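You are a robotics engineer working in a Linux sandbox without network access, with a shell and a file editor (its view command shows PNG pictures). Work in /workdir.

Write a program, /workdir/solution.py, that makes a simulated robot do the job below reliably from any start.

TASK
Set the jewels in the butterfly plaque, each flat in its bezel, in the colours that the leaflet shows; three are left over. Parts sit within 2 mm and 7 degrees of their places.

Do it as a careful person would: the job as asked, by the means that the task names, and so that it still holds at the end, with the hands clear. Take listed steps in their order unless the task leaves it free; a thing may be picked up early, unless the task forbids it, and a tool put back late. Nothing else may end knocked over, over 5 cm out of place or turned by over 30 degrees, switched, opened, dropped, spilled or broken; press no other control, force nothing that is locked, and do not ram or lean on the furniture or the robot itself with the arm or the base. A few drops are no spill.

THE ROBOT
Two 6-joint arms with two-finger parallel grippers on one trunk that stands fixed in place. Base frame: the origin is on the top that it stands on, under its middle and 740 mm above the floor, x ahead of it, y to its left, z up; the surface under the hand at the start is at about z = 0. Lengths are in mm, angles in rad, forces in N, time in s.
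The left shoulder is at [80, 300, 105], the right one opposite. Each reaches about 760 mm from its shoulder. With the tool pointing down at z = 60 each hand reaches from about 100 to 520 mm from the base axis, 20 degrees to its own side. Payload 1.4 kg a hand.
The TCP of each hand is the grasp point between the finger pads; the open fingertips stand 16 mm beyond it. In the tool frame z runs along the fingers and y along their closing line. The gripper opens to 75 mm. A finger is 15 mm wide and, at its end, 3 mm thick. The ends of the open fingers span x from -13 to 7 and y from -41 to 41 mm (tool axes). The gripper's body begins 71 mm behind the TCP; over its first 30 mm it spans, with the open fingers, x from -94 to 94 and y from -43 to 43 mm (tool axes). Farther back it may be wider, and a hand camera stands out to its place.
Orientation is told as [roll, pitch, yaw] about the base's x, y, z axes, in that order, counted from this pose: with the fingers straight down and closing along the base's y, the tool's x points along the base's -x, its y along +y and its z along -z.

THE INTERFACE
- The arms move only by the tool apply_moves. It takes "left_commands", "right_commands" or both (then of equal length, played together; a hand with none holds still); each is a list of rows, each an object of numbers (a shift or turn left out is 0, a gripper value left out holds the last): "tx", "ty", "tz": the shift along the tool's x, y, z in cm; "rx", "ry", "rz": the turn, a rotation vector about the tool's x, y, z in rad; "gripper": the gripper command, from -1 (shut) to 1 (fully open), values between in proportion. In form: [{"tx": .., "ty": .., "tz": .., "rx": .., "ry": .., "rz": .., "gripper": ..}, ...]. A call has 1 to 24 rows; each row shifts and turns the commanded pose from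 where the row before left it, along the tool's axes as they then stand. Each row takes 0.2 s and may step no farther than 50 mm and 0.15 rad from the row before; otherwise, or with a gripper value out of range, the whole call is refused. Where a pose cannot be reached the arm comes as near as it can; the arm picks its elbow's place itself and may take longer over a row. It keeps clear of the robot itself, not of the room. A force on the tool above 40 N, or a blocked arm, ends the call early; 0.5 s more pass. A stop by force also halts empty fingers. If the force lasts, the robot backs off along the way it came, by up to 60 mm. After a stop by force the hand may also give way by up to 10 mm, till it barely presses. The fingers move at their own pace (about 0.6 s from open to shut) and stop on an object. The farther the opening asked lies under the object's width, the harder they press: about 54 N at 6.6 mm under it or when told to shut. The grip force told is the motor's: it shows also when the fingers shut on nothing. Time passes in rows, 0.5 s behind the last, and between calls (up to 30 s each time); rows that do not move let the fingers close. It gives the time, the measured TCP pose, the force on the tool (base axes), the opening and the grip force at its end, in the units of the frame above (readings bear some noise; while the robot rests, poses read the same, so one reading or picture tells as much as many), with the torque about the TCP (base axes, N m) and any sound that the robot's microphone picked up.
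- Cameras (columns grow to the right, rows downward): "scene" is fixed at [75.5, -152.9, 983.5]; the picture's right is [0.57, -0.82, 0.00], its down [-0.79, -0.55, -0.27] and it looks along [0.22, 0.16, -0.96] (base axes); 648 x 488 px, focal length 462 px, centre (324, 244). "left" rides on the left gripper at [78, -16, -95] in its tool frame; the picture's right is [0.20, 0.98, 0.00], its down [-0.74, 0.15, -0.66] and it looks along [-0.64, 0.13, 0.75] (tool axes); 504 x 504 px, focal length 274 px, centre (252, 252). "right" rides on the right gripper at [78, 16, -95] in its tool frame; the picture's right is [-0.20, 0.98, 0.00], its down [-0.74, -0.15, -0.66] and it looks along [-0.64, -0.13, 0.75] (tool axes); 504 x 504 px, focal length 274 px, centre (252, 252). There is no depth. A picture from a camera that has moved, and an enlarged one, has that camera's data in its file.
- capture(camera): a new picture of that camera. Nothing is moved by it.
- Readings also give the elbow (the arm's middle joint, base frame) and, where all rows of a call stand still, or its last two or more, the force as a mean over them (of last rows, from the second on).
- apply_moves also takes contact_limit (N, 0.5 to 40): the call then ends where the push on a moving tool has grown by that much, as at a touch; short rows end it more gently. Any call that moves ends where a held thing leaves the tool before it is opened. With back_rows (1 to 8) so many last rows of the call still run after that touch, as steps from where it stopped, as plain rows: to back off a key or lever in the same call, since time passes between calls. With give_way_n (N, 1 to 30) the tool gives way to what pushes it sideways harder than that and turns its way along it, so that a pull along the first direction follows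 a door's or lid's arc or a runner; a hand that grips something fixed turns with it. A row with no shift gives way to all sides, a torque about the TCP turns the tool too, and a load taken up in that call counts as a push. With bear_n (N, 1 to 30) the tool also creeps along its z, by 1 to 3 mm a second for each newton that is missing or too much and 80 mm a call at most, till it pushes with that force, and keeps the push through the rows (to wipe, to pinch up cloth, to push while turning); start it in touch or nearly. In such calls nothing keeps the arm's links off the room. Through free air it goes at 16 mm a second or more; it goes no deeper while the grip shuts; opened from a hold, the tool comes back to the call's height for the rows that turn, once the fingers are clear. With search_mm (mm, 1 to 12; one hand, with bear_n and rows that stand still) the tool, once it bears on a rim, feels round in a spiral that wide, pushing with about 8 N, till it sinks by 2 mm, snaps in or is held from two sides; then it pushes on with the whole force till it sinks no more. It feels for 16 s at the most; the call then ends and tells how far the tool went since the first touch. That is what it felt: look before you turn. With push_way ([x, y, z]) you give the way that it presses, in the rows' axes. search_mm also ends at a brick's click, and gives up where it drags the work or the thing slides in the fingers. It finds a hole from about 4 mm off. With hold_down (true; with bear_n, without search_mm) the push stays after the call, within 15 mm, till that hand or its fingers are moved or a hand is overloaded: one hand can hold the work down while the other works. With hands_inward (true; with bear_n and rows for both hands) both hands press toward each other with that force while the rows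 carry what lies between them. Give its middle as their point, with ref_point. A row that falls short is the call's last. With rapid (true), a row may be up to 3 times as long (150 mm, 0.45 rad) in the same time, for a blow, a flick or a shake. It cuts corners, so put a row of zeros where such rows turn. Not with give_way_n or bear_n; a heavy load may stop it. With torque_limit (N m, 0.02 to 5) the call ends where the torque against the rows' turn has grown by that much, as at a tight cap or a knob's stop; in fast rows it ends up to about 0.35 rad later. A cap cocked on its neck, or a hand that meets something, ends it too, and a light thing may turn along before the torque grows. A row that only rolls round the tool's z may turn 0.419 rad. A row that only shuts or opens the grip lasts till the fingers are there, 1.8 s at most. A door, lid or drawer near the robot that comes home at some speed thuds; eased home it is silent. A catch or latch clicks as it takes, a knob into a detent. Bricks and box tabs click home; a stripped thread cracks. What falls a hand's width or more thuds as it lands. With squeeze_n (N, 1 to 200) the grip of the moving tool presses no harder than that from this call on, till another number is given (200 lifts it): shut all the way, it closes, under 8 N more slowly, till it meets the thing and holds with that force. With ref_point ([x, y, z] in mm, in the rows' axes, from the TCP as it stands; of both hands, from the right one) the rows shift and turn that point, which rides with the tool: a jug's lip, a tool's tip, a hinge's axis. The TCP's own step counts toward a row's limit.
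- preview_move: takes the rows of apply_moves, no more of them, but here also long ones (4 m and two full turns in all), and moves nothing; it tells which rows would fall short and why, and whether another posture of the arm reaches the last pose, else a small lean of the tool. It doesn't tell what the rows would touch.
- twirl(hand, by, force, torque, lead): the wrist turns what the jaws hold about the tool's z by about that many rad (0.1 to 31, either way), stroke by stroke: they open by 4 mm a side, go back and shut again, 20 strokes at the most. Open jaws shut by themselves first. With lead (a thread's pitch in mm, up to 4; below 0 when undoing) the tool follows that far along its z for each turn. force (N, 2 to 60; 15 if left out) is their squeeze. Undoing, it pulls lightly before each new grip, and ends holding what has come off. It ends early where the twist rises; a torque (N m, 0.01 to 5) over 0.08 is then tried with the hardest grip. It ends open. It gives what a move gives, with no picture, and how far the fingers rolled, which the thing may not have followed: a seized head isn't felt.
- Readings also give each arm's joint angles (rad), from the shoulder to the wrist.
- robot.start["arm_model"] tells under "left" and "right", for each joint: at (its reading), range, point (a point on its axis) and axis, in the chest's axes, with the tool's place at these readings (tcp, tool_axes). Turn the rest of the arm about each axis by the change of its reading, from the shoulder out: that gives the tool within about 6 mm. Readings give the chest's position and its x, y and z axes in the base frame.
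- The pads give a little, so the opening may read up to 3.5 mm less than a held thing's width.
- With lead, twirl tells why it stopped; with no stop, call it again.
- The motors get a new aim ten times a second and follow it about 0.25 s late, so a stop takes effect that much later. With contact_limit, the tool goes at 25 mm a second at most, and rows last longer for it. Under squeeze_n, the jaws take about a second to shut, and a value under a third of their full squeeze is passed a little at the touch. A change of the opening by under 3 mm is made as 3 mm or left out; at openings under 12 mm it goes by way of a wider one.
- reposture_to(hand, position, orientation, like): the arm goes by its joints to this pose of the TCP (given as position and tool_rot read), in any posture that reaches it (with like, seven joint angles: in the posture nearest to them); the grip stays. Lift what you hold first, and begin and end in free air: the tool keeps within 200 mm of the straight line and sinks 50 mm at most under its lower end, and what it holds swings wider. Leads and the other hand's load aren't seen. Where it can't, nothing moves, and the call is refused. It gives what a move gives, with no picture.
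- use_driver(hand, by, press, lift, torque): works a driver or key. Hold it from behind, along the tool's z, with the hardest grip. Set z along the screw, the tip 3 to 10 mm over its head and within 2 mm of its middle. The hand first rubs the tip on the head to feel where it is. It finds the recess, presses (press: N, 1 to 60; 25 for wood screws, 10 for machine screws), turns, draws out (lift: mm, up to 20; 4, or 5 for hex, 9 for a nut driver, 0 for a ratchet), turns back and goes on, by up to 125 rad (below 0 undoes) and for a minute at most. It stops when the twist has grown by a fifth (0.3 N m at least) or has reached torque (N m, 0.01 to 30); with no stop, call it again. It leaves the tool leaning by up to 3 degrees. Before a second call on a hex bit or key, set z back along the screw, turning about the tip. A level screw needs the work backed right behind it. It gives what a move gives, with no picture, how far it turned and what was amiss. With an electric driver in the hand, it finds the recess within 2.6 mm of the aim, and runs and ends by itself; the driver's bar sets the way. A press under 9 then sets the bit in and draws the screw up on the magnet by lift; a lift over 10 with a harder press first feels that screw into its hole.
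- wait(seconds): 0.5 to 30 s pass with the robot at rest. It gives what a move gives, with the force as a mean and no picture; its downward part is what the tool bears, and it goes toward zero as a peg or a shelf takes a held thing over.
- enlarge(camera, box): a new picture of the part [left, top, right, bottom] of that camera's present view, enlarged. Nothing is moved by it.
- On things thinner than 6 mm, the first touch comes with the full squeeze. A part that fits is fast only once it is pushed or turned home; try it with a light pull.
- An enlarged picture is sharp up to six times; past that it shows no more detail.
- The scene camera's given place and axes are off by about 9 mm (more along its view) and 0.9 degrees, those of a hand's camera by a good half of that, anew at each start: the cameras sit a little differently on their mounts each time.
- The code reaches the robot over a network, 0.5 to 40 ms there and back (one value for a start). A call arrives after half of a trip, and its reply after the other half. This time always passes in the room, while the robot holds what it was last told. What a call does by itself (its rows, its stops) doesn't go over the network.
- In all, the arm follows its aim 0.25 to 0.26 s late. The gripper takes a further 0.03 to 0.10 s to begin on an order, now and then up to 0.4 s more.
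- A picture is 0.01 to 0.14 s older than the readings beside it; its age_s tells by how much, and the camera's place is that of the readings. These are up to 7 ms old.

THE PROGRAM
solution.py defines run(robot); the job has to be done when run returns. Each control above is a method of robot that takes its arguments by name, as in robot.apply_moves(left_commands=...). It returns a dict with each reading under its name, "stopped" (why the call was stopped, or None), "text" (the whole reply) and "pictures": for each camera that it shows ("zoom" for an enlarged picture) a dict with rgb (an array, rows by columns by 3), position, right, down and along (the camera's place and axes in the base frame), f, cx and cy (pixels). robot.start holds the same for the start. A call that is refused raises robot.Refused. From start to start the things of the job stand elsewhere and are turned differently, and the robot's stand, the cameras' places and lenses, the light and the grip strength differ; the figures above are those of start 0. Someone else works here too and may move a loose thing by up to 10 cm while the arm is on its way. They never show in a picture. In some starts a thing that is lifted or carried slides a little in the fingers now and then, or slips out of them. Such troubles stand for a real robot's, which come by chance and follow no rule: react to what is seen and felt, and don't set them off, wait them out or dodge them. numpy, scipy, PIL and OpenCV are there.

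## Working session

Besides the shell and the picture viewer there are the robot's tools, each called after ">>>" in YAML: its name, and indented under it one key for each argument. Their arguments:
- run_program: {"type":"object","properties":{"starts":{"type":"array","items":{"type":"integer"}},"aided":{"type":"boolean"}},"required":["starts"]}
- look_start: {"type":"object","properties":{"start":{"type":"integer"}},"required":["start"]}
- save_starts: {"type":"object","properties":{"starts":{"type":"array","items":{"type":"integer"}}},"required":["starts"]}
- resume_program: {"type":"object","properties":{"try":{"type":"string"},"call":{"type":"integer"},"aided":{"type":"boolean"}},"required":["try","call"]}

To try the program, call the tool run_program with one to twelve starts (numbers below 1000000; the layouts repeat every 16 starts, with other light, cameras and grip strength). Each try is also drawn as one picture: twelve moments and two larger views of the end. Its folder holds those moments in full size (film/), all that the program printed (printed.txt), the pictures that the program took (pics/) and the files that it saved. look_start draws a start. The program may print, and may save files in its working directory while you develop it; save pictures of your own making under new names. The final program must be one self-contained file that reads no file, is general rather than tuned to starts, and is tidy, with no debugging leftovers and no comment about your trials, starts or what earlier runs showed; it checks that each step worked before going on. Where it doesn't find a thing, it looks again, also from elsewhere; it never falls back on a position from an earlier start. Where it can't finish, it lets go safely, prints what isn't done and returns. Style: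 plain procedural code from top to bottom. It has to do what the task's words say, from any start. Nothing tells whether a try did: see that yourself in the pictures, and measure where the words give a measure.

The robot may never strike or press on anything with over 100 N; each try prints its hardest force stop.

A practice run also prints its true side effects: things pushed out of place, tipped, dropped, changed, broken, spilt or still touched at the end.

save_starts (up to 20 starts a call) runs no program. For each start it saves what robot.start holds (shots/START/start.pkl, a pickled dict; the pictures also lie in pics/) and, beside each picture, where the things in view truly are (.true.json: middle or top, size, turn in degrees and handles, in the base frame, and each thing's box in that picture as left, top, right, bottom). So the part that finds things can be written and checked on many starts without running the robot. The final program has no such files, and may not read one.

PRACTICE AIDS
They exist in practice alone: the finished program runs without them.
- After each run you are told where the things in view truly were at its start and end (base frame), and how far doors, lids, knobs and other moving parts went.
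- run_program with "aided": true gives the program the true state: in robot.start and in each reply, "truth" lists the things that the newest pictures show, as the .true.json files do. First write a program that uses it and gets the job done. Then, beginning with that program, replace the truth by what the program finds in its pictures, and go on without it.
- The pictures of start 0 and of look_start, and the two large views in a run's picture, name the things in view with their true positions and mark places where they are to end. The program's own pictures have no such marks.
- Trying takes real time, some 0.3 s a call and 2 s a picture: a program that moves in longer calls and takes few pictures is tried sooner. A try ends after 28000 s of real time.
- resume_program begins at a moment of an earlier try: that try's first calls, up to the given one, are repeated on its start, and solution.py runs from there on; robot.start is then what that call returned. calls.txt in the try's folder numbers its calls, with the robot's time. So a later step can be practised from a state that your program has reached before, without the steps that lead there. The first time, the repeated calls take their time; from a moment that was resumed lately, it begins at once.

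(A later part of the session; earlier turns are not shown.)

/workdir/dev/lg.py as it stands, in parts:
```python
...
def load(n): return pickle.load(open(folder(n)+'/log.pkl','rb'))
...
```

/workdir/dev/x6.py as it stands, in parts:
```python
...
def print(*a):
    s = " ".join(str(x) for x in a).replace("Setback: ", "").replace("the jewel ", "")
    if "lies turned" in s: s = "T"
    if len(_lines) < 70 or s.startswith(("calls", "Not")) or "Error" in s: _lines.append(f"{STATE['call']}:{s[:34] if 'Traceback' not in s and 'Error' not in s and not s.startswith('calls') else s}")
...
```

```bash
cd /workdir && cat src/60_calibration.py src/65_leaflet.py src/70_survey.py
```

```text
# ---------------------------------------------------------------- where things are

TRAVEL_HEIGHT = 62.0
NEAR, FAR = np.array([[5, 5, 3, 0.015, 0.015, 0.02], [22, 22, 12, 0.06, 0.06, 0.08]])  # how far off the plaque may seem
VIEW_NOISE = np.array([0.9, 0.9, 0.6, 0.004, 0.004, 0.004])  # the play of the gears, which no reading shows
VIEWPOINTS = [(80, 0.9, (60, 0)), (80, -0.9, (-60, 0)), (70, 0, (0, 40)), (70, 0, (0, -40)), (70, 0.5, (-40, 0)),
              (70, -0.5, (40, 0)), (90, 1.3, (0, 0)), (90, -1.3, (0, 0))]  # height, turn of the hand, aim on the plaque


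def upright_hand(arm, radius, bearing, height, turn=0.0, pitch=0.0):
    """A pose of the hand, told from the arm's foot."""
    place = SHOULDERS[arm.side] * [1, 1, 0] + rot_z(bearing) @ [radius, 0, height]
    return pose(place, rot_z(bearing) @ rot_y(pitch) @ rot_z(turn))


def bearing_of(arm, place):
    offset = place[:2] - SHOULDERS[arm.side][:2]
    return np.linalg.norm(offset), np.arctan2(offset[1], offset[0])


def room_for(arm, hand):
    """How easily the arm takes a pose: above 0 it is within its joints' ranges and clear of the robot and the wall."""
    q = joints_for(arm, hand)
    if joint_margin(q) < 0:
        return -1.0
    camera, body, tips, wrist = carry(forward(q), [CAMERA_POINT, BODY_POINT, (0, 0, 0), WRIST_POINT])[:, :2]
    mast = -SHOULDERS[arm.side][:2]
    forearm = wrist * np.clip(mast @ wrist / (wrist @ wrist), 0, 1)
    from_own_foot = np.linalg.norm([camera, body, wrist], axis=1) - [CAMERA_CLEAR, 135, 130]
    from_mast = np.linalg.norm([camera, tips, wrist, forearm] - mast, axis=1) - [110, 110, 95, 80]
    elbow_room = 62 + (20 + UPPER_ARM * np.sin(q[1])) * abs(np.sin(q[0]))
    return min(joint_margin(q) - 0.06, q[2] - ELBOW_STRETCHED, min(*from_own_foot, *from_mast, 2 * elbow_room) / 200)


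def lift(arm):
    """Raises the hand straight up, or by the shoulder alone where the arm is too far stretched for that."""
    hand = hand_of(arm)
    rise = TRAVEL_HEIGHT - hand[2, 3]
    if rise > 8:
        goal = raised(hand, rise)
        if joint_margin(joints_for(arm, goal)) < 0.03:
            radius, bearing = bearing_of(arm, hand[:3, 3])
            shoulder = pose(SHOULDERS[arm.side], rot_z(bearing))
            goal = shoulder @ pose(axes=rot_y(-rise / radius)) @ inverse(shoulder) @ hand
        move(arm, goal, 15.0)


def park(job, arm):
    """Swings an arm outward, just as far as it takes to leave the plaque free."""
    if not arm.parked:
        swing = 0 if job.plaque is None else np.arcsin(np.clip((arm.outward * job.plaque[1, 3] + 40) / 250, 0, 0.85))
        lift(arm)
        move(arm, upright_hand(arm, 250, arm.outward * swing, TRAVEL_HEIGHT if arm.held else 100))
        arm.parked = job.plaque is not None


def travel(job, arm, hand):
    """Goes to a pose above the things on the table, with the other arm out of the way."""
    for other in job.arms:
        if other is not arm:
            park(job, other)
    lift(arm)
    settle(arm, hand, within=5.0)


def look_at(job, arm, place):
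    """Holds the camera high, with a place on the table in the part of its view that the fingers leave free."""
    radius, bearing = bearing_of(arm, np.array(place))
    pitch = np.clip(0.3 - np.arctan2(radius - 170, 250), -0.7, 0.2)
    hands = [upright_hand(arm, out - 120 * pitch, bearing, height - 220 * pitch, pitch=pitch)
             for out in (220, 260, 300) for height in (140, 120, 100)]
    travel(job, arm, max(hands, key=lambda hand: min(room_for(arm, hand), 0.02)))


def free_arms(job, place):
    """The arms that hold nothing, the one nearest to a place first."""
    return sorted((arm for arm in job.arms if not arm.held), key=lambda arm: bearing_of(arm, np.array(place))[0])


def fit_plaque(arm, picture, expected, spreads):
    """The plaque's pose in a hand camera's frame, sought ever farther from where it is expected; or None."""
    for spread in spreads:
        X = track_plaque(picture, expected if spread is None else catch_plaque(picture, expected, spread), fingers_of(arm))
        if X is not None:
            return X
    return None


def find_plaque(job):
    """Looks for the plaque from above: where it was, and then across the table. Returns the arm that saw it."""
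    for place in ([] if job.plaque is None else [job.plaque[:2, 3]]) + [(280, y) for y in (50, 250, -150)]:
        for arm in free_arms(job, place):
            look_at(job, arm, place)
            guess = inverse(camera_of(arm)) @ guess_plaque(take_picture(job.robot, arm.side), camera_of(arm))
            X = fit_plaque(arm, picture_of(job.robot, arm.side, carry(guess, plaque_corners(25))), guess, [FAR / 2, FAR, NEAR])
            if X is not None:
                job.plaque = levelled(camera_of(arm) @ X, PLAQUE_TOP)
                for other in job.arms:
                    other.parked = False
                return arm
    raise Setback("the plaque is nowhere to be seen")


def see_plaque(job, arm, spreads):
    """The plaque's pose as a hand camera shows it. It corrects the arm's model, or the plaque's place if that changed."""
    expected = inverse(camera_of(arm)) @ job.plaque
    X = fit_plaque(arm, picture_of(job.robot, arm.side, carry(expected, plaque_corners(45))), expected, spreads)
    if X is None:
        return None

    def misfit(model):
        return to_vector(inverse(hand_of(arm, model)) @ job.plaque @ inverse(mount_of(arm, model) @ X))

    noise = VIEW_NOISE * max(np.linalg.norm(X[:3, 3]) / 220, 1)
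    if not learn(arm, misfit, noise):
        if not job.calibrated or tilt_of(camera_of(arm) @ X) > 0.05:
            return None
        job.plaque = levelled(camera_of(arm) @ X, PLAQUE_TOP)
        learn(arm, misfit, noise)
    return camera_of(arm) @ X


def find_fingertip(picture, pixel):
    """The end of a dark finger that points up into a bright part of the picture, near a pixel."""
    level, scale = blurred(picture["rgb"].max(-1), 1.0), picture["f"] / 140
    rows, columns = np.indices(level.shape)
    window = (abs(columns - pixel[0]) < 16 * scale) & (abs(rows - pixel[1]) < 14 * scale)
    dark, bright = np.percentile(level[window], [4, 70])
    mask = cv2.morphologyEx(((level < 0.65 * dark + 0.35 * bright) & window).astype(np.uint8), cv2.MORPH_OPEN, disc(1.2 * scale))
    labels = ndimage.label(mask)[0]
    finger = labels == np.bincount(labels[labels > 0], minlength=2)[1:].argmax() + 1
    if bright < 1.6 * dark or finger.sum() < 10 * scale ** 2 or rows[finger].min() < pixel[1] - 13 * scale:
        return None
    top = rows[finger].min()
    return np.array([columns[finger & (rows < top + 0.7 * scale)].mean(), top - 0.5])


def see_fingertips(arm, sightings):
    """Adds where the camera shows each open fingertip. Once two views agree on both, it learns how the camera sits."""
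    tips = np.array([(FINGER_SECTIONS[0][1], side * (arm.opening / 2 + 1.8), 0) for side in (1, -1)])
    for tip, rays in zip(carry(inverse(mount_of(arm)), tips), sightings):
        picture = picture_of(arm.robot, arm.side, [tip])
        pixel = find_fingertip(picture, project(picture, tip))
        if pixel is not None:
            rays.append(ray_of(picture, pixel))
    agreed = [[(a + b) / 2 for a, b in combinations(rays, 2) if np.linalg.norm(a - b) < 0.003] for rays in sightings]

    def misfit(model):
        seen = carry(inverse(mount_of(arm, model)), tips)
        return (seen / seen[:, 2:] - [np.median(rays, 0) for rays in agreed])[:, :2].ravel() * 140

    return all(agreed) and learn(arm, misfit, np.full(4, 0.3))


def view_plaque(job, arm, height, turn, shift):
    """Looks at the plaque from close by, if possible behind the fingertips. Returns whether it fitted the arm's model."""
    radius, bearing = bearing_of(arm, carry(job.plaque, [*shift, 0]))
    for pitch, short in [(0, 0), (0, -35), (-0.2, 0), (0, 35), (-0.2, 35), (-0.4, 0), (-0.4, 40), (-0.55, 40),
                         (-0.55, 90), (-0.55, 140), (-0.55, 190)]:
        hand = upright_hand(arm, radius - short, bearing, PLAQUE_TOP, turn, pitch)
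        way = hand[:3, :3] @ CAMERA_MOUNTS[arm.side][:3, 3]
        hand[:3, 3] += way * (height - PLAQUE_TOP) / way[2]
        if room_for(arm, hand) > 0.02:
            travel(job, arm, hand)
            return see_plaque(job, arm, [FAR, FAR / 2, FAR * 1.6]) is not None
    return False


def view_from_above(job, arm):
    look_at(job, arm, job.plaque[:2, 3])
    return see_plaque(job, arm, [FAR, FAR / 2, FAR * 1.6]) is not None


def learn_arm(job, arm):
    """Looks at the plaque and the fingertips from several sides, to learn where the hand truly is."""
    views, tips_seen, sightings = view_from_above(job, arm), False, ([], [])
    for count, (height, turn, shift) in enumerate(VIEWPOINTS):
        if count - views < 3 and view_plaque(job, arm, height if views else 100, turn, shift):
            views += 1
            tips_seen = tips_seen or see_fingertips(arm, sightings)
            if views >= 4 and tips_seen:
                return
    raise Setback(f"the views of the {arm.side} hand camera do not agree")


def calibrate(job):
    """Finds the plaque and learns both arms' models. The first view is repeated to tell that the plaque lay still."""
    for arm in job.arms:
        arm.model, arm.doubt = np.zeros(len(MODEL_SPREAD)), np.diag(MODEL_SPREAD ** 2)
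    first = find_plaque(job)
    learn_arm(job, first)
    foot = foot_of(first, first.model)
    shift = pose(SHOULDERS[first.side]) @ inverse(levelled(foot, SHOULDERS[first.side][2]))
    job.plaque, first.model[:6] = shift @ job.plaque, to_vector(pose(-SHOULDERS[first.side]) @ shift @ foot)
    learn_arm(job, next(arm for arm in job.arms if arm is not first))
    if not view_from_above(job, first):
        raise Setback("the plaque did not lie still")
    job.calibrated = True


# ---------------------------------------------------------------- the leaflet

BEZEL_MIDDLES = np.array([carry(seat, [*SHAPES[bezel[0]].outline.mean(0), 0])[:2] for bezel, seat in zip(BEZELS, SEATS)])


def colourful_places(picture, count):
    """Pixels around which many different colours lie close together, the most varied first."""
    colours = picture["colours"]
    variety = sum(np.tanh(blurred((abs(colours) > 0.2) & (hue_gap(np.angle(colours), hue) < 0.3), 12) * 100)
                  for hue in np.linspace(-np.pi, np.pi, 12, endpoint=False))
    return [pixel for pixel, _ in peaks(variety, 35, count)]


def match_drawing(picture):
    """Finds the drawing of the finished plaque. Returns the hue that it shows in each bezel, or None."""
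    blobs = coloured_blobs(picture, 6)
    blobs = sorted(blobs, key=lambda blob: -cv2.contourArea(blob.outline))[:70]
    if len(blobs) < len(BEZELS):
        return None
    middles = np.array([blob.middle for blob in blobs])
    areas = np.array([cv2.contourArea(blob.outline) for blob in blobs])
    corners = np.c_[BEZEL_MIDDLES, np.ones(len(BEZELS))]
    triples = np.indices([len(blobs)] * 3).reshape(3, -1).T
    maps = np.linalg.inv(corners[[0, 3, 4]]) @ middles[triples]
    squares = -np.linalg.det(maps[:, :2])
    plausible = (abs(np.log(areas[triples] / np.maximum(330 * squares, 1e-3)[:, None])) < 1).all(1)
    plausible &= (maps[:, :2] ** 2).sum((1, 2)) < 3.5 * squares
    if not plausible.any():
        return None
    maps, scales = maps[plausible], np.sqrt(squares[plausible])
    gaps, nearest = cKDTree(middles).query(corners @ maps)
    gaps /= scales[:, None]
    best = np.minimum(gaps, 14).sum(1).argmin()
    close = gaps[best] < 14
    if close.sum() < len(BEZELS) - 1:
        return None
    drawn = cv2.findHomography(BEZEL_MIDDLES[close], middles[nearest[best]][close])[0]
    pixels = cv2.perspectiveTransform(BEZEL_MIDDLES[:, None] + np.vstack([[0, 0], ellipse(6, 2.5, 2.5), ellipse(12, 5, 5)]), drawn)
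    errors = np.linalg.norm(pixels[:, 0] - middles[nearest[best]], axis=1) / scales[best]
    colours = (sample(picture["colours"].real, pixels) + 1j * sample(picture["colours"].imag, pixels)).mean(1)
    if errors[close].max() > 5 or abs(colours).min() < 0.18 or abs(np.exp(1j * np.angle(colours)).mean()) > 0.6:
        return None
    return np.angle(colours)


def leaflet_hues(robot, camera):
    for pixel in colourful_places(take_picture(robot, camera), 6):
        hues = match_drawing(take_picture(robot, camera, [pixel], 122))
        if hues is not None:
            return hues
    return None


def read_leaflet(job):
    """The hue for each bezel. Where the scene camera cannot make them out, the hand cameras look behind the plaque."""
    job.hues = leaflet_hues(job.robot, "scene")
    for aside in (0, -150, 150):
        place = job.plaque[:2, 3] + [330, aside]
        for arm in free_arms(job, place):
            if job.hues is None:
                look_at(job, arm, place)
                job.hues = leaflet_hues(job.robot, arm.side)


# ---------------------------------------------------------------- finding the jewels

# How far off a jewel's pose may be:
RESTING, FALLEN, IN_HAND = np.array([[2, 2, 3, 0.04, 0.04, 0.1], [2, 2, 3, 0.15, 0.15, 0.12], [3, 3, 3, 0.08, 0.08, 0.08]])


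def from_plaque(job, places):
    """How far places lie outside the plaque's edge; below 0 they lie on the plaque."""
    return (abs(carry(inverse(job.plaque), places)[..., :2]) - PLAQUE_HALF).max(-1)


def pose_of(job, jewel):
    return jewel.pose if jewel.seat is None else job.plaque @ SEATS[jewel.seat]


def place_of(job, picture, camera, pixel):
    """The middle of a jewel that shows at a pixel: on the plaque, or else beside it."""
    place = on_level(picture, camera, pixel, PLAQUE_TOP + 11)
    return place if from_plaque(job, place) < 5 else on_level(picture, camera, pixel, TRAY_FLOOR + 10)


def new_jewel(shape, hue, T):
    return SimpleNamespace(shape=shape, hue=hue, pose=T, seat=None, on_tray=False, inspected=False)


def identify_upright(job, arm, picture, spot):
    """The jewel that explains a coloured spot best if it rests on its base, or None; with how well it fits."""
    camera = camera_of(arm)
    on_plaque = from_plaque(job, place_of(job, picture, camera, spot.middle)) < 0
    floor, spread = (PLAQUE_TOP + BEZEL_HEIGHT / 2, FALLEN) if on_plaque else (TRAY_FLOOR, RESTING)
    matches = sorted((match_outline(picture, camera, spot, shape, floor) for shape in SHAPES.values()), key=lambda match: match[0])
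    best = (0.2, None)
    for misfit, shape, T in matches[:3]:
        if misfit < matches[0][0] + 0.6:
            score, X = find_jewel(picture, shape.top, spot.hue, inverse(camera) @ T, spread, fingers_of(arm))
            best = max(best, (score - 0.1 * misfit, new_jewel(shape, spot.hue, camera @ X)), key=lambda fit: fit[0])
    return best


def identify(job, arm, place, hue, within, shape=None):
    """Looks closely for a jewel of a colour near a place. If its shape is given, it may lie any way up."""
    camera = camera_of(arm)
    picture = picture_of(job.robot, arm.side, carry(inverse(camera), ring(pose(place), within + 24, 0)))
    spots = [(on_level(picture, camera, spot.middle, place[2]), spot) for spot in jewel_spots(picture, camera)
             if hue_gap(spot.hue, hue) < 0.25]
    spots = sorted((pair for pair in spots if np.linalg.norm(pair[0] - place) < within), key=lambda pair: np.linalg.norm(pair[0] - place))
    score, jewel = identify_upright(job, arm, picture, spots[0][1]) if spots else (0, None)
    if shape and jewel and jewel.shape is not shape:
        score, jewel = 0, None
    for middle in [place] + [middle for middle, _ in spots[:1]]:
        if shape and score < 0.3:
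            fit, X = find_tumbled(picture, shape.whole, hue, inverse(camera) @ pose(middle), fingers_of(arm))
            if fit > 0.5:
                score, jewel = fit, new_jewel(shape, hue, camera @ X)
    seated = [pose_of(job, other) for other in job.jewels if other.seat is not None]
    return jewel if jewel and all(apart(jewel.pose @ JEWEL_MIDDLE, T) > 13 for T in seated) else None


def is_known(job, place, hue, within):
    return any(apart(pose_of(job, jewel) @ JEWEL_MIDDLE, pose(place)) < within and hue_gap(jewel.hue, hue) < 0.3 for jewel in job.jewels)


def note_jewel(job, arm, place, hue, index):
    """Adds the jewel near a place to the known ones, if there is a new one. With an index it has to fit that bezel."""
    camera = camera_of(arm)
    around = carry(inverse(camera), ring(pose(place), 16, 0))
    wide = job.robot.start["pictures"][arm.side]
    clear = in_picture(wide, project(wide, around), 3).all() and not behind_fingers(fingers_of(arm), around).any()
    if clear and not is_known(job, place, hue, 20 if index is None else 13) and apart(camera, pose(place)) < 1.5 * camera[2, 3]:
        jewel = identify(job, arm, place, hue, 14, None if index is None else SHAPES[BEZELS[index][0]])
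        if jewel and not is_known(job, (jewel.pose @ JEWEL_MIDDLE)[:3, 3], hue, 13):
            jewel.on_tray = index is None
            job.jewels.append(jewel)


def note_coloured(job, arm, index=None):
    """Notes the jewels beside the plaque that show by their colour; or those for one bezel, wherever they lie."""
    camera, picture = camera_of(arm), take_picture(job.robot, arm.side)
    for spot in jewel_spots(picture, camera):
        place = place_of(job, picture, camera, spot.middle)
        if from_plaque(job, place) > 15 if index is None else hue_gap(job.hues[index], spot.hue) < 0.4:
            note_jewel(job, arm, place, spot.hue, index)


def note_strays(job, arm, place, index):
    """A jewel that lies upside down shows little colour. This looks at whatever else is unexplained around a place."""
    view = inverse(camera_of(arm))
    picture = picture_of(job.robot, arm.side, carry(view, ring(pose((*place, 0)), 110)))
    plaque = fit_plaque(arm, picture, view @ job.plaque, [None, NEAR])
    bodies = fingers_of(arm) + [carry(view @ pose_of(job, jewel), jewel.shape.whole.corners) for jewel in job.jewels]
    scale = picture["f"] / carry(view, (*place, 0))[2]
    for pixel in odd_pixels(picture, scale, view @ job.plaque if plaque is None else plaque, bodies, 4):
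        if is_short(job, index):
            note_jewel(job, arm, place_of(job, picture, camera_of(arm), pixel), job.hues[index], index)


def forget(job, jewel):
    job.jewels = [other for other in job.jewels if other is not jewel]


def forget_around(job, T):
    """Something was moved near a place, maybe a whole tray: what lay loose there has to be found anew."""
    job.jewels = [jewel for jewel in job.jewels if jewel.seat is not None or apart(jewel.pose, T) > 250]
    job.vacated = [place for place in job.vacated if apart(place, T) > 250]
    job.last_missed = T[:2, 3]


def fits(job, jewel, index):
    return jewel.shape.name == BEZELS[index][0] and hue_gap(jewel.hue, job.hues[index]) < 0.4


def fitting_jewels(job, index):
    return [jewel for jewel in job.jewels if jewel.seat is None and fits(job, jewel, index)]


def empty_bezels(job):
    return [index for index in range(len(BEZELS)) if all(jewel.seat != index for jewel in job.jewels)]


def is_short(job, index):
    """Whether fewer jewels for a bezel are known than the plaque still needs of that kind."""
    alike = [other for other in empty_bezels(job)
             if BEZELS[other][0] == BEZELS[index][0] and hue_gap(job.hues[other], job.hues[index]) < 0.4]
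    return len(fitting_jewels(job, index)) < len(alike)


def beside_plaque(job, aside, distances):
    """Each arm, with places to look at on its own side of the plaque."""
    return [(arm, (x, job.plaque[1, 3] + arm.outward * aside)) for arm in job.arms for x in distances]


def survey_trays(job):
    for arm, place in beside_plaque(job, 280, (420, 280, 150)):
        look_at(job, arm, place)
        note_coloured(job, arm)


def search_jewels(job, index):
    """The loose jewels for a bezel. While one is missing it looks from place to place, first where one was lost."""
    views = [(arm, job.last_missed) for arm in free_arms(job, job.last_missed)]
    views += beside_plaque(job, 230, (330, 180, 520)) + beside_plaque(job, 0, (180, 330, 520)) + beside_plaque(job, 340, (400, 220))
    for arm, place in views:
        if is_short(job, index):
            look_at(job, arm, place)
            note_coloured(job, arm, index)
        if is_short(job, index):
            note_strays(job, arm, place, index)
    return fitting_jewels(job, index)
```

```bash
cd /workdir && cat src/80_planning.py src/85_handling.py src/90_job.py
```

```text
# ---------------------------------------------------------------- choosing the hand and the grip

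GRIP_HEIGHT = 6.2  # of the fingertips over a jewel's base: above the bezel's rim, on the jewel's upright sides
PITCHES = (0, -0.12, 0.12, -0.24, 0.24, -0.36, 0.36, -0.48, 0.48)
LEANS = ((-0.82, 0.58), (-0.68, 0.5), (-0.5, 0.35), (-0.25, 0.15))  # ranges of the hand's pitch for setting a jewel down
CLEARANCE = 8.0  # between an open finger and the jewel
# Outer points of the fingers and the camera; y counts from the finger's inner side.
HAND_OUTLINE = [(22, 8, 30), (52, 16, 52), (88, 22, 68), (-12, 22, 70), (-85, 8, 104), (-100, 8, 120)]


def setting_grips(shape):
    """Grips for an upright jewel: the pose of the hand in the jewel's frame, the jewel's width there and a cost."""
    return [SimpleNamespace(width=width, spoilt=False, cost=3 * abs(pitch) + 6 * pitch ** 2 + 0.02 * width,
                            hand=pose((shape.grip_x, 0, GRIP_HEIGHT + 4.5 * abs(pitch)), rot_z(yaw) @ rot_y(pitch)))
            for yaw, width in shape.grips for pitch in PITCHES]


def rescuing_grips(shape, T):
    """Grips from all sides, for a jewel that lies tipped or in a tight place and has to be set down elsewhere first.

    The farther the hand leans toward the crown, the more upright it can set the jewel down.
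    The pads should meet the jewel squarely, and where it is widest."""
    heading = T[:, 2] if abs(T[2, 2]) < 0.95 else T[:, 0]
    middles = [flat_pose(*(T @ JEWEL_MIDDLE)[:3, 3], np.arctan2(heading[1], heading[0]) + k * np.pi / 12) for k in range(24)]
    spans = np.array([carry(inverse(middle) @ T, shape.whole.edge_points)[:, 1] for middle in middles])
    widths = np.ptp(spans, axis=1)
    skews = abs(np.roll(widths, 1) - np.roll(widths, -1)) / widths
    for middle, span, width, skew in zip(middles, spans, widths, skews):
        for lean in {0, *np.ravel(LEANS)}:
            hand = inverse(T) @ middle @ pose((0, span.min() + width / 2, 0), rot_y(lean)) @ pose((0, 0, -2.5))
            x, y, z = carry(inverse(hand), shape.whole.edge_points).T
            missed = width - np.ptp(y[(abs(x) < 7) & (z > 0.5)])
            cost = 4 + 3 * tilt_of(hand) ** 2 + 0.5 * lean ** 2 + 4 * abs(hand[2, 1]) + 8 * skew + 4 * missed - 0.02 * max(width, 26)
            yield SimpleNamespace(width=width, spoilt=True, hand=hand, cost=cost)


def alike_poses(shape, T):
    """The poses in which a jewel looks the same."""
    return [T @ flat_pose(0, 0, 0, 2 * np.pi * k / shape.folds) for k in range(shape.folds)]


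def open_points(hand, width, points):
    """Points of one finger and the same of the other, opened for a jewel."""
    return carry(hand, [(x, side * (width / 2 + CLEARANCE + y), z) for x, y, z in points for side in (1, -1)])


def crowding(job, jewel, T, grip):
    """A cost for fingertips near the floor or other jewels. It is infinite where the hand or the wrist would touch something."""
    hand, bottom = T @ grip.hand, carry(T, jewel.shape.whole.corners)[:, 2].min()
    tips = open_points(hand, grip.width, [(x, y, 0) for x in (-6, 0, 7) for y in (-6, -1, 4)])
    outline = open_points(hand, grip.width, HAND_OUTLINE)
    others = cKDTree(np.vstack([[1e4, 1e4]] + [carry(pose_of(job, other), other.shape.top.edge_points[::2])[:, :2] for other in job.jewels
                                               if other is not jewel and apart(pose_of(job, other), hand) < 200]))
    tips_over, outline_over = (points[:, 2] - np.where(from_plaque(job, points) < 3, PLAQUE_TOP, bottom) for points in (tips, outline))
    outline_over -= 11 * (others.query(outline[:, :2])[0] < 25)
    ahead, aside, _ = carry(hand, np.add(WRIST_POINT, (0, 0, 30))) - job.plaque[:3, 3]
    at_leaflet = abs(aside) < 280 and ahead > max(190, hand[0, 3] - job.plaque[0, 3] + 45)
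    if tips_over.min() < 0 or outline_over.min() < 13 or at_leaflet or abs(aside) > 530:
        return np.inf
    gap = others.query(tips[:, :2])[0].min()
    return 0.5 * max(5 - gap, 0) ** 2 + 20 * (gap < 1.5) + 0.15 * max(4 - tips_over.min(), 0) ** 2


def stance_cost(job, arm, jewel, T, grip):
    """How hard it is for an arm to have a jewel at the pose T. What was tried before costs more."""
    hand = T @ grip.hand
    if tilt_of(hand) > 1.0 or room_for(arm, hand) <= 0:
        return np.inf
    room = min(room_for(arm, hand), room_for(arm, raised(hand, TRAVEL_HEIGHT - hand[2, 3])))
    if room <= 0:
        return np.inf
    cost = 0.12 * joints_for(arm, hand)[5] ** 2 + 3 * max(0.2 - room, 0) + bearing_of(arm, hand[:3, 3])[0] / 1000
    cost += 0.6 * sum(apart(hand, tried) < 15 and abs(hand - tried)[:3, :3].max() < 0.2 for tried in job.tried)
    return cost + 4 * hand[2, 1] ** 2 + crowding(job, jewel, T, grip)


def best_stance(job, arm, jewel, T, grip):
    """The easiest way for an arm to have a jewel at the pose T: its cost, and the one of the alike poses to take."""
    return min(((stance_cost(job, arm, jewel, alike, grip), alike) for alike in alike_poses(jewel.shape, T)), key=lambda stance: stance[0])


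def best_transfer(job, jewel, start, goal, limit=np.inf):
    """The best arm and grip to take a jewel up at one pose and, if a goal is given, to set it down there."""
    best = SimpleNamespace(cost=limit, arm=None)
    grips = setting_grips(jewel.shape) if tilt_of(start) < TIPPED else []
    if goal is None:
        grips += rescuing_grips(jewel.shape, start)
    for grip in sorted(grips, key=lambda grip: grip.cost):
        for arm in job.arms:
            if grip.cost < best.cost:
                cost, alike = best_stance(job, arm, jewel, start, grip)
                if goal is not None and cost + grip.cost < best.cost:
                    cost += best_stance(job, arm, jewel, goal, grip)[0]
                if cost + grip.cost < best.cost:
                    best = SimpleNamespace(cost=cost + grip.cost, arm=arm, grip=grip, jewel=jewel, start=alike)
    return best


def resting_places(job, jewel):
    """Free places for a jewel, each with a cost: where one was taken, amid four on a tray, and the table by the plaque."""
    loose = [other for other in job.jewels if other.seat is None]
    on_trays = job.vacated + [other.pose for other in loose if other.on_tray and other is not jewel]
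    amid = [pose((a[:3, 3] + b[:3, 3]) / 2) for a, b in combinations(on_trays, 2) if 85 < apart(a, b) < 105]
    table = [pose((x, y, 0)) for x in range(140, int(job.plaque[0, 3]) + 100, 50) for y in range(-350, 351, 50)]
    table = [T for T in table if 45 < from_plaque(job, T[:3, 3]) < 160 and all(apart(T, other) > 110 for other in on_trays)]
    for T in job.vacated + amid + table:
        room = min([60] + [apart(T, other.pose) for other in loose if other is not jewel])
        if room > 43 and from_plaque(job, T[:3, 3]) > 35:
            yield (60 - room) / 6, T


def resting_poses(arm, place):
    """Poses of the held jewel on a place: level, or as near to that as the hand can lean."""
    x, y, z = arm.grip.hand[2, :3]
    if abs(y) > 0.8:  # the fingers are on its base and its crown
        leans = [rot_x(np.sign(y) * roll) for roll in (0, 0.5, 0.68)]
    else:
        leans = [rot_y(pitch) for pitch in {np.clip(np.arctan2(-x, z), *limits) for limits in LEANS}]
    for lean in leans:
        T = pose(axes=lean @ arm.grip.hand[:3, :3].T) @ inverse(JEWEL_MIDDLE)
        T = raised(T, -carry(T, arm.held.shape.whole.corners)[:, 2].min())
        yield from (flat_pose(*place[:3, 3], yaw) @ T for yaw in np.arange(0, 6.2, np.pi / 6))


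def best_relay(job, arm, goal):
    """Where to set down the held jewel, if possible so that it comes to rest upright and can be brought to the goal.

    If the arm can get to no free place, that is where it was taken."""
    best, jewel, relays = (np.inf, arm.held.pose), arm.held, []
    for cost, place in resting_places(job, jewel):
        cost += apart(place, hand_of(arm)) / 1000
        relays += [(cost + stance_cost(job, arm, jewel, T, arm.grip) + 5 * tilt_of(T) * (1 + tilt_of(T)), T, place[2, 3])
                   for T in resting_poses(arm, place)]
    for cost, T, floor in sorted(relays, key=lambda relay: relay[0])[:150]:
        if cost < best[0] and goal is not None:
            limit = min(best[0] - cost + 1e-6, 6.0)
            cost += limit if tilt_of(T) > 0.7 else best_transfer(job, jewel, levelled(T, floor), goal, limit).cost
        best = min(best, (cost, T), key=lambda relay: relay[0])
    return best[1]


# ---------------------------------------------------------------- taking and setting

SQUEEZE = 20.0


def nearest_alike(shape, T, model):
    return min(alike_poses(shape, T), key=lambda alike: abs(yaw_of(inverse(model) @ alike)))


def go_above(job, arm, hand):
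    job.tried.append(hand)
    travel(job, arm, raised(hand, TRAVEL_HEIGHT - hand[2, 3]))


def see_jewel(arm, jewel, T, spread):
    """Measures a jewel near the pose T with a hand camera. Returns its pose, or None."""
    X = inverse(camera_of(arm)) @ T
    picture = picture_of(arm.robot, arm.side, ring(pose((X @ JEWEL_MIDDLE)[:3, 3]), abs(jewel.shape.outline).max() + 10, 0))
    solid, tries = jewel.shape.whole if tilt_of(T) > TIPPED else jewel.shape.top, []
    for widening in (1, 2.5, 4):
        tries.append(find_jewel(picture, solid, jewel.hue, X, spread * np.minimum(widening, [2, 2, 2, 4, 4, 4]), fingers_of(arm)))
        score, found = max(tries, key=lambda fit: fit[0])
        if score > 0.4:
            break
    return nearest_alike(jewel.shape, camera_of(arm) @ found, T) if score > 0.28 else None


def is_empty(arm):
    return arm.opening < 8


def see_held(arm):
    """Measures how the jewel sits between the fingers. A grip that would not get it into a bezel is spoilt."""
    if is_empty(arm):
        raise Setback("the jewel is not between the fingers")
    T = see_jewel(arm, arm.held, hand_of(arm) @ inverse(arm.grip.hand), IN_HAND)
    if T is not None:
        arm.grip.hand = inverse(T) @ hand_of(arm)
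    fingertips = carry(arm.grip.hand, [(x, y * arm.opening / 2, 0) for x in (-5, 5) for y in (-1, 1)])
    if T is None or tilt_of(arm.grip.hand) > 0.7 or fingertips[:, 2].min() < 1.5:
        arm.grip.spoilt = True


def reach_round(arm, jewel, grip):
    """Brings the open fingers to a jewel's sides. A hand that leans far may lose sight of it there."""
    set_fingers(arm, grip.width + 2 * CLEARANCE)
    settle(arm, raised(jewel.pose @ grip.hand, 18), within=2.5)
    for attempt in range(6):
        T = jewel.pose
        settle(arm, (levelled(T, T[2, 3]) if tilt_of(T) < 0.06 else T) @ grip.hand, within=1.5, step=10.0)
        T = see_jewel(arm, jewel, T, RESTING * [1.5, 1.5, 1, 1, 1, 1])
        if T is None and tilt_of(hand_of(arm)) > 0.6:
            return
        if T is None:
            raise Setback("the jewel is not between the open fingers")
        jewel.pose = T
        error = to_vector(inverse(T @ grip.hand) @ hand_of(arm))
        error[2] = hand_of(arm)[2, 3] - (T @ grip.hand)[2, 3]
        if (abs(error) < np.array([2.0, 2.5, 1.6, 0.06, 0.06, 0.06]) * (1 + 0.1 * attempt)).all():
            return
    raise Setback("the fingers do not come to the jewel's sides")


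def pick(job, plan):
    """Takes up a jewel, after the hand camera has shown the fingers at its sides."""
    arm, jewel, grip = plan.arm, plan.jewel, plan.grip
    set_fingers(arm, MAX_OPENING)
    go_above(job, arm, plan.start @ grip.hand)
    seen = identify(job, arm, (plan.start @ JEWEL_MIDDLE)[:3, 3], jewel.hue, 28, jewel.shape)
    if seen is None:
        forget_around(job, plan.start)
        survey_trays(job)
        raise Setback("the jewel is not where it was")
    T = jewel.pose = nearest_alike(jewel.shape, seen.pose, plan.start)
    if abs(yaw_of(inverse(plan.start) @ T)) > 0.3 or np.linalg.norm((T - plan.start)[2, :3]) > 0.12:
        raise Setback("the jewel lies turned")
    job.tried += 2 * [T @ grip.hand]
    reach_round(arm, jewel, grip)
    set_fingers(arm, 0, squeeze_n=SQUEEZE)
    if abs(arm.opening - grip.width) > 4.5:
        set_fingers(arm, grip.width + 2 * CLEARANCE)
        raise Setback("the fingers did not close on the jewel's sides")
    arm.held, arm.grip = jewel, grip
    if jewel.on_tray and tilt_of(jewel.pose) < 0.1 and all(apart(jewel.pose, place) > 30 for place in job.vacated):
        job.vacated.append(jewel.pose)
    move(arm, raised(hand_of(arm), 15), 10.0)
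    see_held(arm)


def let_go(arm):
    """Opens the fingers just clear of the jewel, and raises them off it."""
    jewel, arm.held = arm.held, None
    jewel.pose = hand_of(arm) @ inverse(arm.grip.hand)
    set_fingers(arm, arm.opening + 11)
    hand = hand_of(arm)
    move(arm, hand @ pose(16 * unit(hand[2, :3] * [1, 0, 1])), 5.0)


def see_seat(job, arm, index, model, spreads):
    """The pose in which a jewel, turned about like the model, lies in a bezel, as the hand camera shows it."""
    plaque = see_plaque(job, arm, spreads)
    if plaque is None:
        find_plaque(job)
    if plaque is None or apart(plaque @ SEATS[index], model) > 15 or abs(yaw_of(inverse(plaque) @ job.plaque)) > 0.1:
        raise Setback("the plaque is not where it was")
    return nearest_alike(SHAPES[BEZELS[index][0]], plaque @ SEATS[index], model)


def misplacement(shape, T, seat):
    """How far a jewel is from its seat: sideways at its worst corner, and upward at its lowest and its highest."""
    corners = at_height(shape.outline, 0)
    offsets = carry(inverse(nearest_alike(shape, seat, T)) @ T, corners) - corners
    return np.linalg.norm(offsets[:, :2], axis=1).max(), offsets[:, 2].min(), offsets[:, 2].max()


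def see_misplacement(job, arm, index, seat, anew):
    """The seat, and how far aside of it and above it the held jewel is. With anew, the grip is measured too."""
    seat = see_seat(job, arm, index, seat, [None, NEAR, FAR])
    if anew:
        see_held(arm)
    if arm.grip.spoilt:
        raise Setback("the jewel has shifted in the fingers")
    aside, _, top = misplacement(arm.held.shape, hand_of(arm) @ inverse(arm.grip.hand), seat)
    return seat, aside, top


def sink(job, arm, index, seat):
    """Lines the jewel up over the rim and lowers it. Returns the seat, and whether the jewel went in."""
    for look in range(5):
        settle(arm, raised(seat, BEZEL_HEIGHT + 3) @ arm.grip.hand, within=1.0, step=6.0)
        seat, aside, top = see_misplacement(job, arm, index, seat, look == 0)
        if aside < 1.1 + 0.15 * look and top < BEZEL_HEIGHT + 6:
            break
    for deep_enough in (1.4, 2.2, 2.8):
        move(arm, raised(seat, -1.5) @ arm.grip.hand, 3.0, touching=True)
        seat, aside, top = see_misplacement(job, arm, index, seat, True)
        if top < deep_enough and aside < 2.0:
            return seat, True
    return seat, False


def is_seated(job, arm, jewel, index):
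    """Looks whether a jewel lies flat in a bezel, and notes where it is."""
    seat = see_seat(job, arm, index, job.plaque @ SEATS[index], [None, NEAR, FAR])
    T, jewel.seat = see_jewel(arm, jewel, seat, IN_HAND), None
    jewel.pose = seat if T is None else T
    aside, bottom, top = misplacement(jewel.shape, jewel.pose, seat)
    if T is not None and aside < 1.6 and top < 1.8 and top - bottom < 1.8:
        jewel.seat = index
    return jewel.seat is not None


def set_in_bezel(job, arm, index, seat):
    jewel = arm.held
    go_above(job, arm, seat @ arm.grip.hand)
    seat = see_misplacement(job, arm, index, seat, True)[0]
    settle(arm, raised(seat, 18) @ arm.grip.hand, within=2.0)
    for _ in range(4):
        seat, sunk = sink(job, arm, index, seat)
        if sunk:
            break
    else:
        arm.grip.spoilt = True
        raise Setback("the jewel does not sink into its bezel")
    let_go(arm)
    if not is_seated(job, arm, jewel, index):
        raise Setback("the jewel does not lie flat in its bezel")


def set_down(job, arm, T):
    """Sets the held jewel down at a free place."""
    go_above(job, arm, T @ arm.grip.hand)
    see_held(arm)
    settle(arm, raised(T, 10) @ arm.grip.hand, within=2.5)
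    move(arm, raised(T, -3) @ arm.grip.hand, 3.0, touching=True)
    let_go(arm)


# ---------------------------------------------------------------- the job

DIRECT_LIMIT = 5.0  # beyond this cost a jewel is rather set down on the way and taken anew


def advance(job, index):
    """Takes the next step toward filling a bezel. Returns False if there is no jewel for it."""
    seat = job.plaque @ SEATS[index]
    for arm in job.arms:
        if arm.held:
            cost, alike = best_stance(job, arm, arm.held, seat, arm.grip)
            if not fits(job, arm.held, index):
                set_down(job, arm, best_relay(job, arm, None))
            elif cost < DIRECT_LIMIT and not arm.grip.spoilt:
                set_in_bezel(job, arm, index, alike)
            else:
                set_down(job, arm, best_relay(job, arm, seat))
            return True
    jewels = search_jewels(job, index)
    if not jewels:
        return False
    jewels = [jewel for jewel in jewels if from_plaque(job, jewel.pose[:3, 3]) < 0] or jewels
    plans = [best_transfer(job, jewel, jewel.pose, seat, DIRECT_LIMIT) for jewel in jewels]
    if not any(plan.arm for plan in plans):
        plans = [best_transfer(job, jewel, jewel.pose, None) for jewel in jewels]
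    if not any(plan.arm for plan in plans):
        job.last_missed = jewels[0].pose[:2, 3]
        forget(job, jewels[0])
        raise Setback("no hand can get at the jewel")
    pick(job, min(plans, key=lambda plan: plan.cost))
    return True


def recover(job):
    """After a setback: raises the hands. A jewel that has left the fingers has to be found anew."""
    for arm in job.arms:
        if arm.held and is_empty(arm):
            job.last_missed = hand_of(arm)[:2, 3]
            forget(job, arm.held)
            arm.held = None
        lift(arm)
        if not arm.held:
            set_fingers(arm, MAX_OPENING)


def attempt(job, step, *arguments):
    """Takes a step. After a setback it recovers, and returns None."""
    try:
        return step(job, *arguments)
    except Setback as setback:
        print(f"Setback: {setback}")
    for _ in range(3):
        try:
            return recover(job)
        except Setback as setback:
            print(f"Setback: {setback}")


def fill(job, index):
    for _ in range(24):
        if index not in empty_bezels(job) or attempt(job, advance, index) is False:
            break


def inspect(job, jewel):
    """Looks once more at a jewel that was set."""
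    plan = best_transfer(job, jewel, pose_of(job, jewel), None)
    if plan.arm is None:
        return True
    set_fingers(plan.arm, MAX_OPENING)
    go_above(job, plan.arm, plan.start @ plan.grip.hand)
    return is_seated(job, plan.arm, jewel, jewel.seat)


def put_away(job, arm):
    if arm.held:
        set_down(job, arm, best_relay(job, arm, None))
    park(job, arm)
    return True


def run(robot):
    job = SimpleNamespace(robot=robot, arms=[make_arm(robot, side) for side in SHOULDERS], plaque=None, calibrated=False,
                          hues=None, jewels=[], vacated=[], tried=[], last_missed=(300, 0))
    for _ in range(5):
        if not job.calibrated:
            attempt(job, calibrate)
    for _ in range(2):
        if job.calibrated and job.hues is None:
            attempt(job, read_leaflet)
    for _ in range(3):
        if job.hues is not None and empty_bezels(job):
            attempt(job, survey_trays)
            for index in empty_bezels(job):
                fill(job, index)
            for jewel in 2 * list(job.jewels):
                if jewel.seat is not None and not jewel.inspected:
                    jewel.inspected = attempt(job, inspect, jewel)
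    for arm in job.arms:
        attempt(job, put_away, arm) or attempt(job, put_away, arm)
    for index in empty_bezels(job):
        print(f"Not done: the {BEZELS[index][0]} at {BEZELS[index][1:3]} on the plaque")
```

```bash
cd /workdir/dev && cat lg.py tr.py rec.py x7.py x6.py; ls ../runs | tail -5; ls ../runs/*25* | head
```

```text
import sys,pickle,glob,json;sys.path.insert(0,'/workdir')
from lib import *
import lib
np.set_printoptions(suppress=True,linewidth=190,precision=2)
def folder(n):
    r,_,st=str(n).partition('/');return glob.glob(f'/workdir/runs/{int(r):03d}_start{st or "*"}')[0]
import functools
@functools.cache
def load(n): return pickle.load(open(folder(n)+'/log.pkl','rb'))
_F={}
def png(n,call):
    if n not in _F:
        fs=sorted((f for f in glob.glob(folder(n)+'/pics/*.png') if not f.split('/')[-1].startswith('000_')),key=lambda f:int(f.split('/')[-1].split('_')[0]))
        _F[n]=dict(zip([e['call'] for e in load(n) if e['kind'] in('capture','enlarge')],fs))
    return cv2.imread(_F[n][call])[:,:,::-1].copy()
def pic(n,p):
    w=dict(rgb=cv2.imread(folder(n)+f'/pics/000_{p["camera"]}.png')[:,:,::-1]);return with_colours(dict(p,rgb=png(n,p['call'])),w)
def vec(T): return to_vector(T)*[1,1,1,57.3,57.3,57.3]
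def show(ims,cols=4,name='a',size=378):
    ims=[cv2.resize(i,(size,int(size*i.shape[0]/i.shape[1])),interpolation=cv2.INTER_AREA) for i in ims];ims=[np.pad(i,((0,size-i.shape[0]),(0,0),(0,0))) for i in ims]
    ims+=[ims[0]*0]*(-len(ims)%cols);cv2.imwrite(f'/workdir/tmp/{name}.png',np.vstack([np.hstack(ims[i:i+cols]) for i in range(0,len(ims),cols)])[:,:,::-1])
def dots(im,uv,col=(255,0,0),r=1):
    for u in uv:
        if abs(u).max()<5000: cv2.circle(im,tuple(np.rint(u*8).astype(int).tolist()),int(r*8),col,-1,cv2.LINE_AA,3)
    return im
def bright(im,k=1.3): return (255*(im/255*k).clip(0,1)**0.75).astype(np.uint8)
def pic_at(n,call):
    png(n,call);f=_F[n][call];J=json.load(open(f[:-4]+'.json'))
    cam=[e for e in load(n) if e['call']==call and e['kind'] in('capture','enlarge')][0]['kw']['camera']
    return pic(n,dict(J,call=call,camera=cam))
from lg import *
# usage: tr.py run from to  -> trace and picture sheet
n=sys.argv[1];a,b=(int(sys.argv[2]),int(sys.argv[3])) if len(sys.argv)>3 else (0,1e9)
L=load(n);ims={};NS=SimpleNamespace
for e in L:
    if not a<=e['call']<=b: continue
    k=e['kind'];r=e.get('result');err=e.get('error','')
    if k=='move':
        if err: print(e['call'],'move',err);continue
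        A=NS(**e['after'][0]);H=hand_of(A);G=e['args'][1];print(e['call'],'  move',A.side[0],G[:3,3].round(1),'err',(H[:3,3]-G[:3,3]).round(1),vec(inverse(G)@H)[3:].round(1),'droop',(A.droop*1000).round(),'F',np.round([x for x in L if x['call']==e['end'] and x['kind']=='apply_moves'][0]['r'][A.side+'_wrist_force']))
    elif k=='apply_moves':
        if e['r']['stopped'] or 'text' in e['r']: print(e['call'],'STOP',e['r']['stopped'],e['r'].get('text','')[:300])
    elif k=='set_fingers': print(e['call'],'fingers',round(e['args'][1],1),'->',e.get('after',[{}])[0].get('opening'),err)
    elif k in('find_jewel','find_tumbled'):
        p=e['args'][0];P=pic(n,p);nm,part=e['args'][1];solid=getattr(SHAPES[nm],part);X0=e['args'][3];F=e['args'][-1]
        print(p['call'],'    '+k[5:],nm,part,'%.2f'%r[0],vec(inverse(X0)@r[1]).round(1).tolist())
        im=bright(P['rgb']);dots(im,jewel_edges(P,solid,r[1],F)[1],(255,0,0) if r[0]<0.28 else (255,255,255),1.2)
        cv2.putText(im,str(p['call']),(5,25),0,0.9,(255,255,0),2);ims[p['call']]=im
    elif k=='see_plaque':
        print(e['call'],'    plaque',None if r is None else vec(inverse(e['after'][0]['plaque'])@r).round(1),'' if np.allclose(e['args'][0]['plaque'],e.get('after',e['args'])[0]['plaque']) else 'MOVED')
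    elif k=='fit_plaque':
        if r is None: p=e['args'][1];im=png(n,p['call']);cv2.putText(im,str(p['call']),(5,25),0,0.9,(255,255,0),2);ims[p['call']]=im
    elif k=='see_held': print(e['call'],'    held',err or vec(inverse(e['after'][0]['grip']['hand'])).round(1))
    elif k=='misplacement': print(e['call'],'    off',vec(inverse(nearest_alike(SHAPES[e['args'][0]],e['args'][2],e['args'][1]))@e['args'][1]).round(1),np.round(r,1))
    elif k=='identify': print(e['call'],'identify',e['args'][1] and e['args'][1]['side'],e['args'][2].round(),round(np.degrees(e['args'][3])),None if r is None else (r['shape'],vec(r['pose'])[[0,1,5]].round()))
    elif k in('pick','set_in_bezel','set_down','fill','calibrate','see_fingertips','check_plaque'): print(e['call'],k.upper(),r if r is not None else '',err)
if ims: show(list(ims.values())[-20:],5,size=302)


# ---- dev recorder
import pickle, time, traceback
LOG = []
STATE = dict(call=0, t=0)
def _slim(v):
    if isinstance(v, dict) and "rgb" in v:
        return {k: x for k, x in v.items() if k not in ("rgb", "colours")}
    if isinstance(v, SimpleNamespace):
        d = vars(v)
        if "grips" in d: return d["name"]
        if "edge_points" in d: return next((n, k) for n, sh in SHAPES.items() for k in ("top", "whole") if getattr(sh, k) is v)
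        if "arms" in d: return dict(plaque=d.get("plaque"))
        return {k: _slim(x) for k, x in d.items() if k not in ("robot", "picture", "doubt")}
    if isinstance(v, (list, tuple)): return [_slim(x) for x in v]
    if isinstance(v, np.ndarray): return v.copy()
    if isinstance(v, (int, float, str, bool, type(None), np.generic)): return v
    return None
class _Robot:
    def __init__(s, r): s.r = r; s.start = r.start; s.Refused = r.Refused
    def __getattr__(s, name):
        def call(**kw):
            STATE["call"] += 1
            if STATE["call"] > STATE.get("cap", 1100): raise RuntimeError("call cap")
            r = getattr(s.r, name)(**kw)
            STATE["t"] = r.get("t", STATE["t"])
            for p in r.get("pictures", {}).values(): p["call"] = STATE["call"]; p["camera"] = kw.get("camera")
            LOG.append(dict(kind=name, call=STATE["call"], kw=kw, r={k: v for k, v in r.items() if k != "pictures" and (k != "text" or r.get("stopped") or "out of reach" in v)}))
            return r
        return call
def _wrap(name):
    f = globals()[name]
    def g(*a, **k):
        e = dict(kind=name, call=STATE["call"], t=STATE["t"], args=_slim(a)); LOG.append(e)
        try:
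            r = f(*a, **k)
        except Setback as x:
            e["error"] = str(x); raise
        e.update(result=_slim(r), end=STATE["call"], after=_slim(a[:2])); return r
    globals()[name] = g
for _n in ("track_plaque see_plaque find_jewel see_jewel see_held move set_fingers pick set_in_bezel set_down misplacement identify "
           "find_tumbled fit_plaque see_fingertips find_fingertip calibrate find_plaque note_coloured note_strays fill read_leaflet leaflet_hues match_drawing check_plaque see_seat inspect recover is_seated plaque_has_moved let_go").split():
    if _n in globals(): _wrap(_n)
_print = print
def print(*a): _print(STATE['call'], *[str(x)[:400] for x in a])
_run = run
def run(robot):
    t0 = time.time()
    try:
        _run(_Robot(robot))
    except Exception:
        traceback.print_exc(); print(traceback.format_exc()[-400:])
    print("calls", STATE["call"], "robot time", STATE["t"], "real", round(time.time() - t0), "cpu", round(time.process_time()))
    pickle.dump(LOG, open("log.pkl", "wb"))


STATE["cap"] = 2600
_set = set_in_bezel; _done = []; _rng = []
def set_in_bezel(job, arm, index, seat):
    if not _rng: _rng.append(np.random.default_rng(int(abs(job.plaque[0, 3]) * 1000)))
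    rng = _rng[0]
    if _done.count(index) >= (2 if index == 0 else 4): return _set(job, arm, index, seat)
    _done.append(index); jewel = arm.held
    for _ in range(300):
        p = jewel.pose[:3, 3] + (seat[:3, 3] - jewel.pose[:3, 3]) * rng.uniform(0.1, 1.0)
        r, b = bearing_of(arm, p)
        hand = upright_hand(arm, r, b, rng.uniform(58, 70), rng.uniform(-1, 1), rng.uniform(-0.6, 0.4)) @ pose(axes=rot_x(rng.choice([-1, 1]) * rng.uniform(0.3, 0.7)))
        if room_for(arm, hand) > 0.03 and carry(hand, [(x, y, 70) for x in (-94, 94) for y in (-62, 62)])[:, 2].min() > 50 and carry(hand, WRIST_POINT)[0] < job.plaque[0, 3] + 170: break
    else:
        return _set(job, arm, index, seat)
    travel(job, arm, hand); set_fingers(arm, 75); move(arm, raised(hand_of(arm), 15)); set_fingers(arm, 0)
    LOG.append(dict(kind="drop", call=STATE["call"], index=index, p=p))
    raise Setback(f"DROP {index}")
_lines = []
def print(*a):
    s = " ".join(str(x) for x in a).replace("Setback: ", "").replace("the jewel ", "")
    if "lies turned" in s: s = "T"
    if len(_lines) < 70 or s.startswith(("calls", "Not")) or "Error" in s: _lines.append(f"{STATE['call']}:{s[:34] if 'Traceback' not in s and 'Error' not in s and not s.startswith('calls') else s}")
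_run2 = run
def run(robot):
    _run2(robot); _print(" | ".join(_lines))
_empty = empty_bezels
def empty_bezels(job): return [i for i in _empty(job) if i in (0, 7, 8)]


STATE["cap"] = 2600
_set = set_in_bezel; _done = set(); _rng = []
def set_in_bezel(job, arm, index, seat):
    if not _rng: _rng.append(np.random.default_rng(int(abs(job.plaque[0, 3]) * 1000)))
    rng = _rng[0]
    if index in _done: return _set(job, arm, index, seat)
    _done.add(index); jewel = arm.held
    for _ in range(300):
        p = jewel.pose[:3, 3] + (seat[:3, 3] - jewel.pose[:3, 3]) * rng.uniform(0.1, 1.0)
        r, b = bearing_of(arm, p)
        hand = upright_hand(arm, r, b, rng.uniform(58, 70), rng.uniform(-1, 1), rng.uniform(-0.6, 0.4)) @ pose(axes=rot_x(rng.choice([-1, 1]) * rng.uniform(0.3, 0.7)))
        if room_for(arm, hand) > 0.03 and carry(hand, [(x, y, 70) for x in (-94, 94) for y in (-62, 62)])[:, 2].min() > 50 and carry(hand, WRIST_POINT)[0] < job.plaque[0, 3] + 170: break
    else:
        return _set(job, arm, index, seat)
    travel(job, arm, hand); set_fingers(arm, 75); move(arm, raised(hand_of(arm), 15)); set_fingers(arm, 0)
    LOG.append(dict(kind="drop", call=STATE["call"], index=index, p=p))
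    raise Setback(f"DROP {index}")
_lines = []
def print(*a):
    s = " ".join(str(x) for x in a).replace("Setback: ", "").replace("the jewel ", "")
    if "lies turned" in s: s = "T"
    if len(_lines) < 70 or s.startswith(("calls", "Not")) or "Error" in s: _lines.append(f"{STATE['call']}:{s[:34] if 'Traceback' not in s and 'Error' not in s and not s.startswith('calls') else s}")
_run2 = run
def run(robot):
    _run2(robot); _print(" | ".join(_lines))
025_start14
025_start15
025_start2
025_start7
025_start8
../runs/012_start25:
calls.txt
film
film.png
log.pkl
pics
printed.txt
solution.py

../runs/025_start10:
```

```bash
cd /workdir/dev && cat > t30.py <<'E'
from lg import *
n=sys.argv[1];L=load(n);last={}
for e in L:
    r=e.get('r')
    if r and r.get('truth'):
        for t in r['truth']:
            nm=t.get('name')
            p=np.array(t.get('middle') or t.get('top') or [0,0,0])
            key=nm
            if any(k in nm for k in sys.argv[2:]):
                if key not in last or np.linalg.norm(p-last[key])>3: print(e['call'],nm,p)
                last[key]=p
E
python - <<'E'
from lg import *
L=load('25/8')
for e in L:
    r=e.get('r')
    if r and r.get('truth'):
        print(e['call'],r['truth'][:3]);print([t['name'] for t in r['truth']]);break
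E
```

```text
1 [{'name': 'butterfly plaque', 'centre': [294.0, 226.0, 12.0], 'size': [270.0, 200.0, 24.0], 'yaw': -10.0, 'tilt': 0, 'foot_top_z': [0.0, 24.0]}, {'name': 'yellow round jewel', 'centre': [290.0, 448.0, 12.0], 'size': [21.0, 21.0, 16.0], 'yaw': -23.0, 'tilt': 0, 'foot_top_z': [4.0, 20.0]}, {'name': 'red oblong jewel', 'centre': [241.0, 11.0, 12.0], 'size': [27.0, 18.0, 16.0], 'yaw': -4.0, 'tilt': 0, 'foot_top_z': [4.0, 20.0]}]
['butterfly plaque', 'yellow round jewel', 'red oblong jewel', 'blue marquise jewel', 'purple teardrop jewel', 'pink round jewel', 'teal hexagon jewel', 'green oval jewel', 'orange square jewel', 'purple teardrop jewel', 'pink round jewel', 'teal hexagon jewel', 'green oval jewel', 'orange square jewel', 'blue round jewel', 'leaflet']
```

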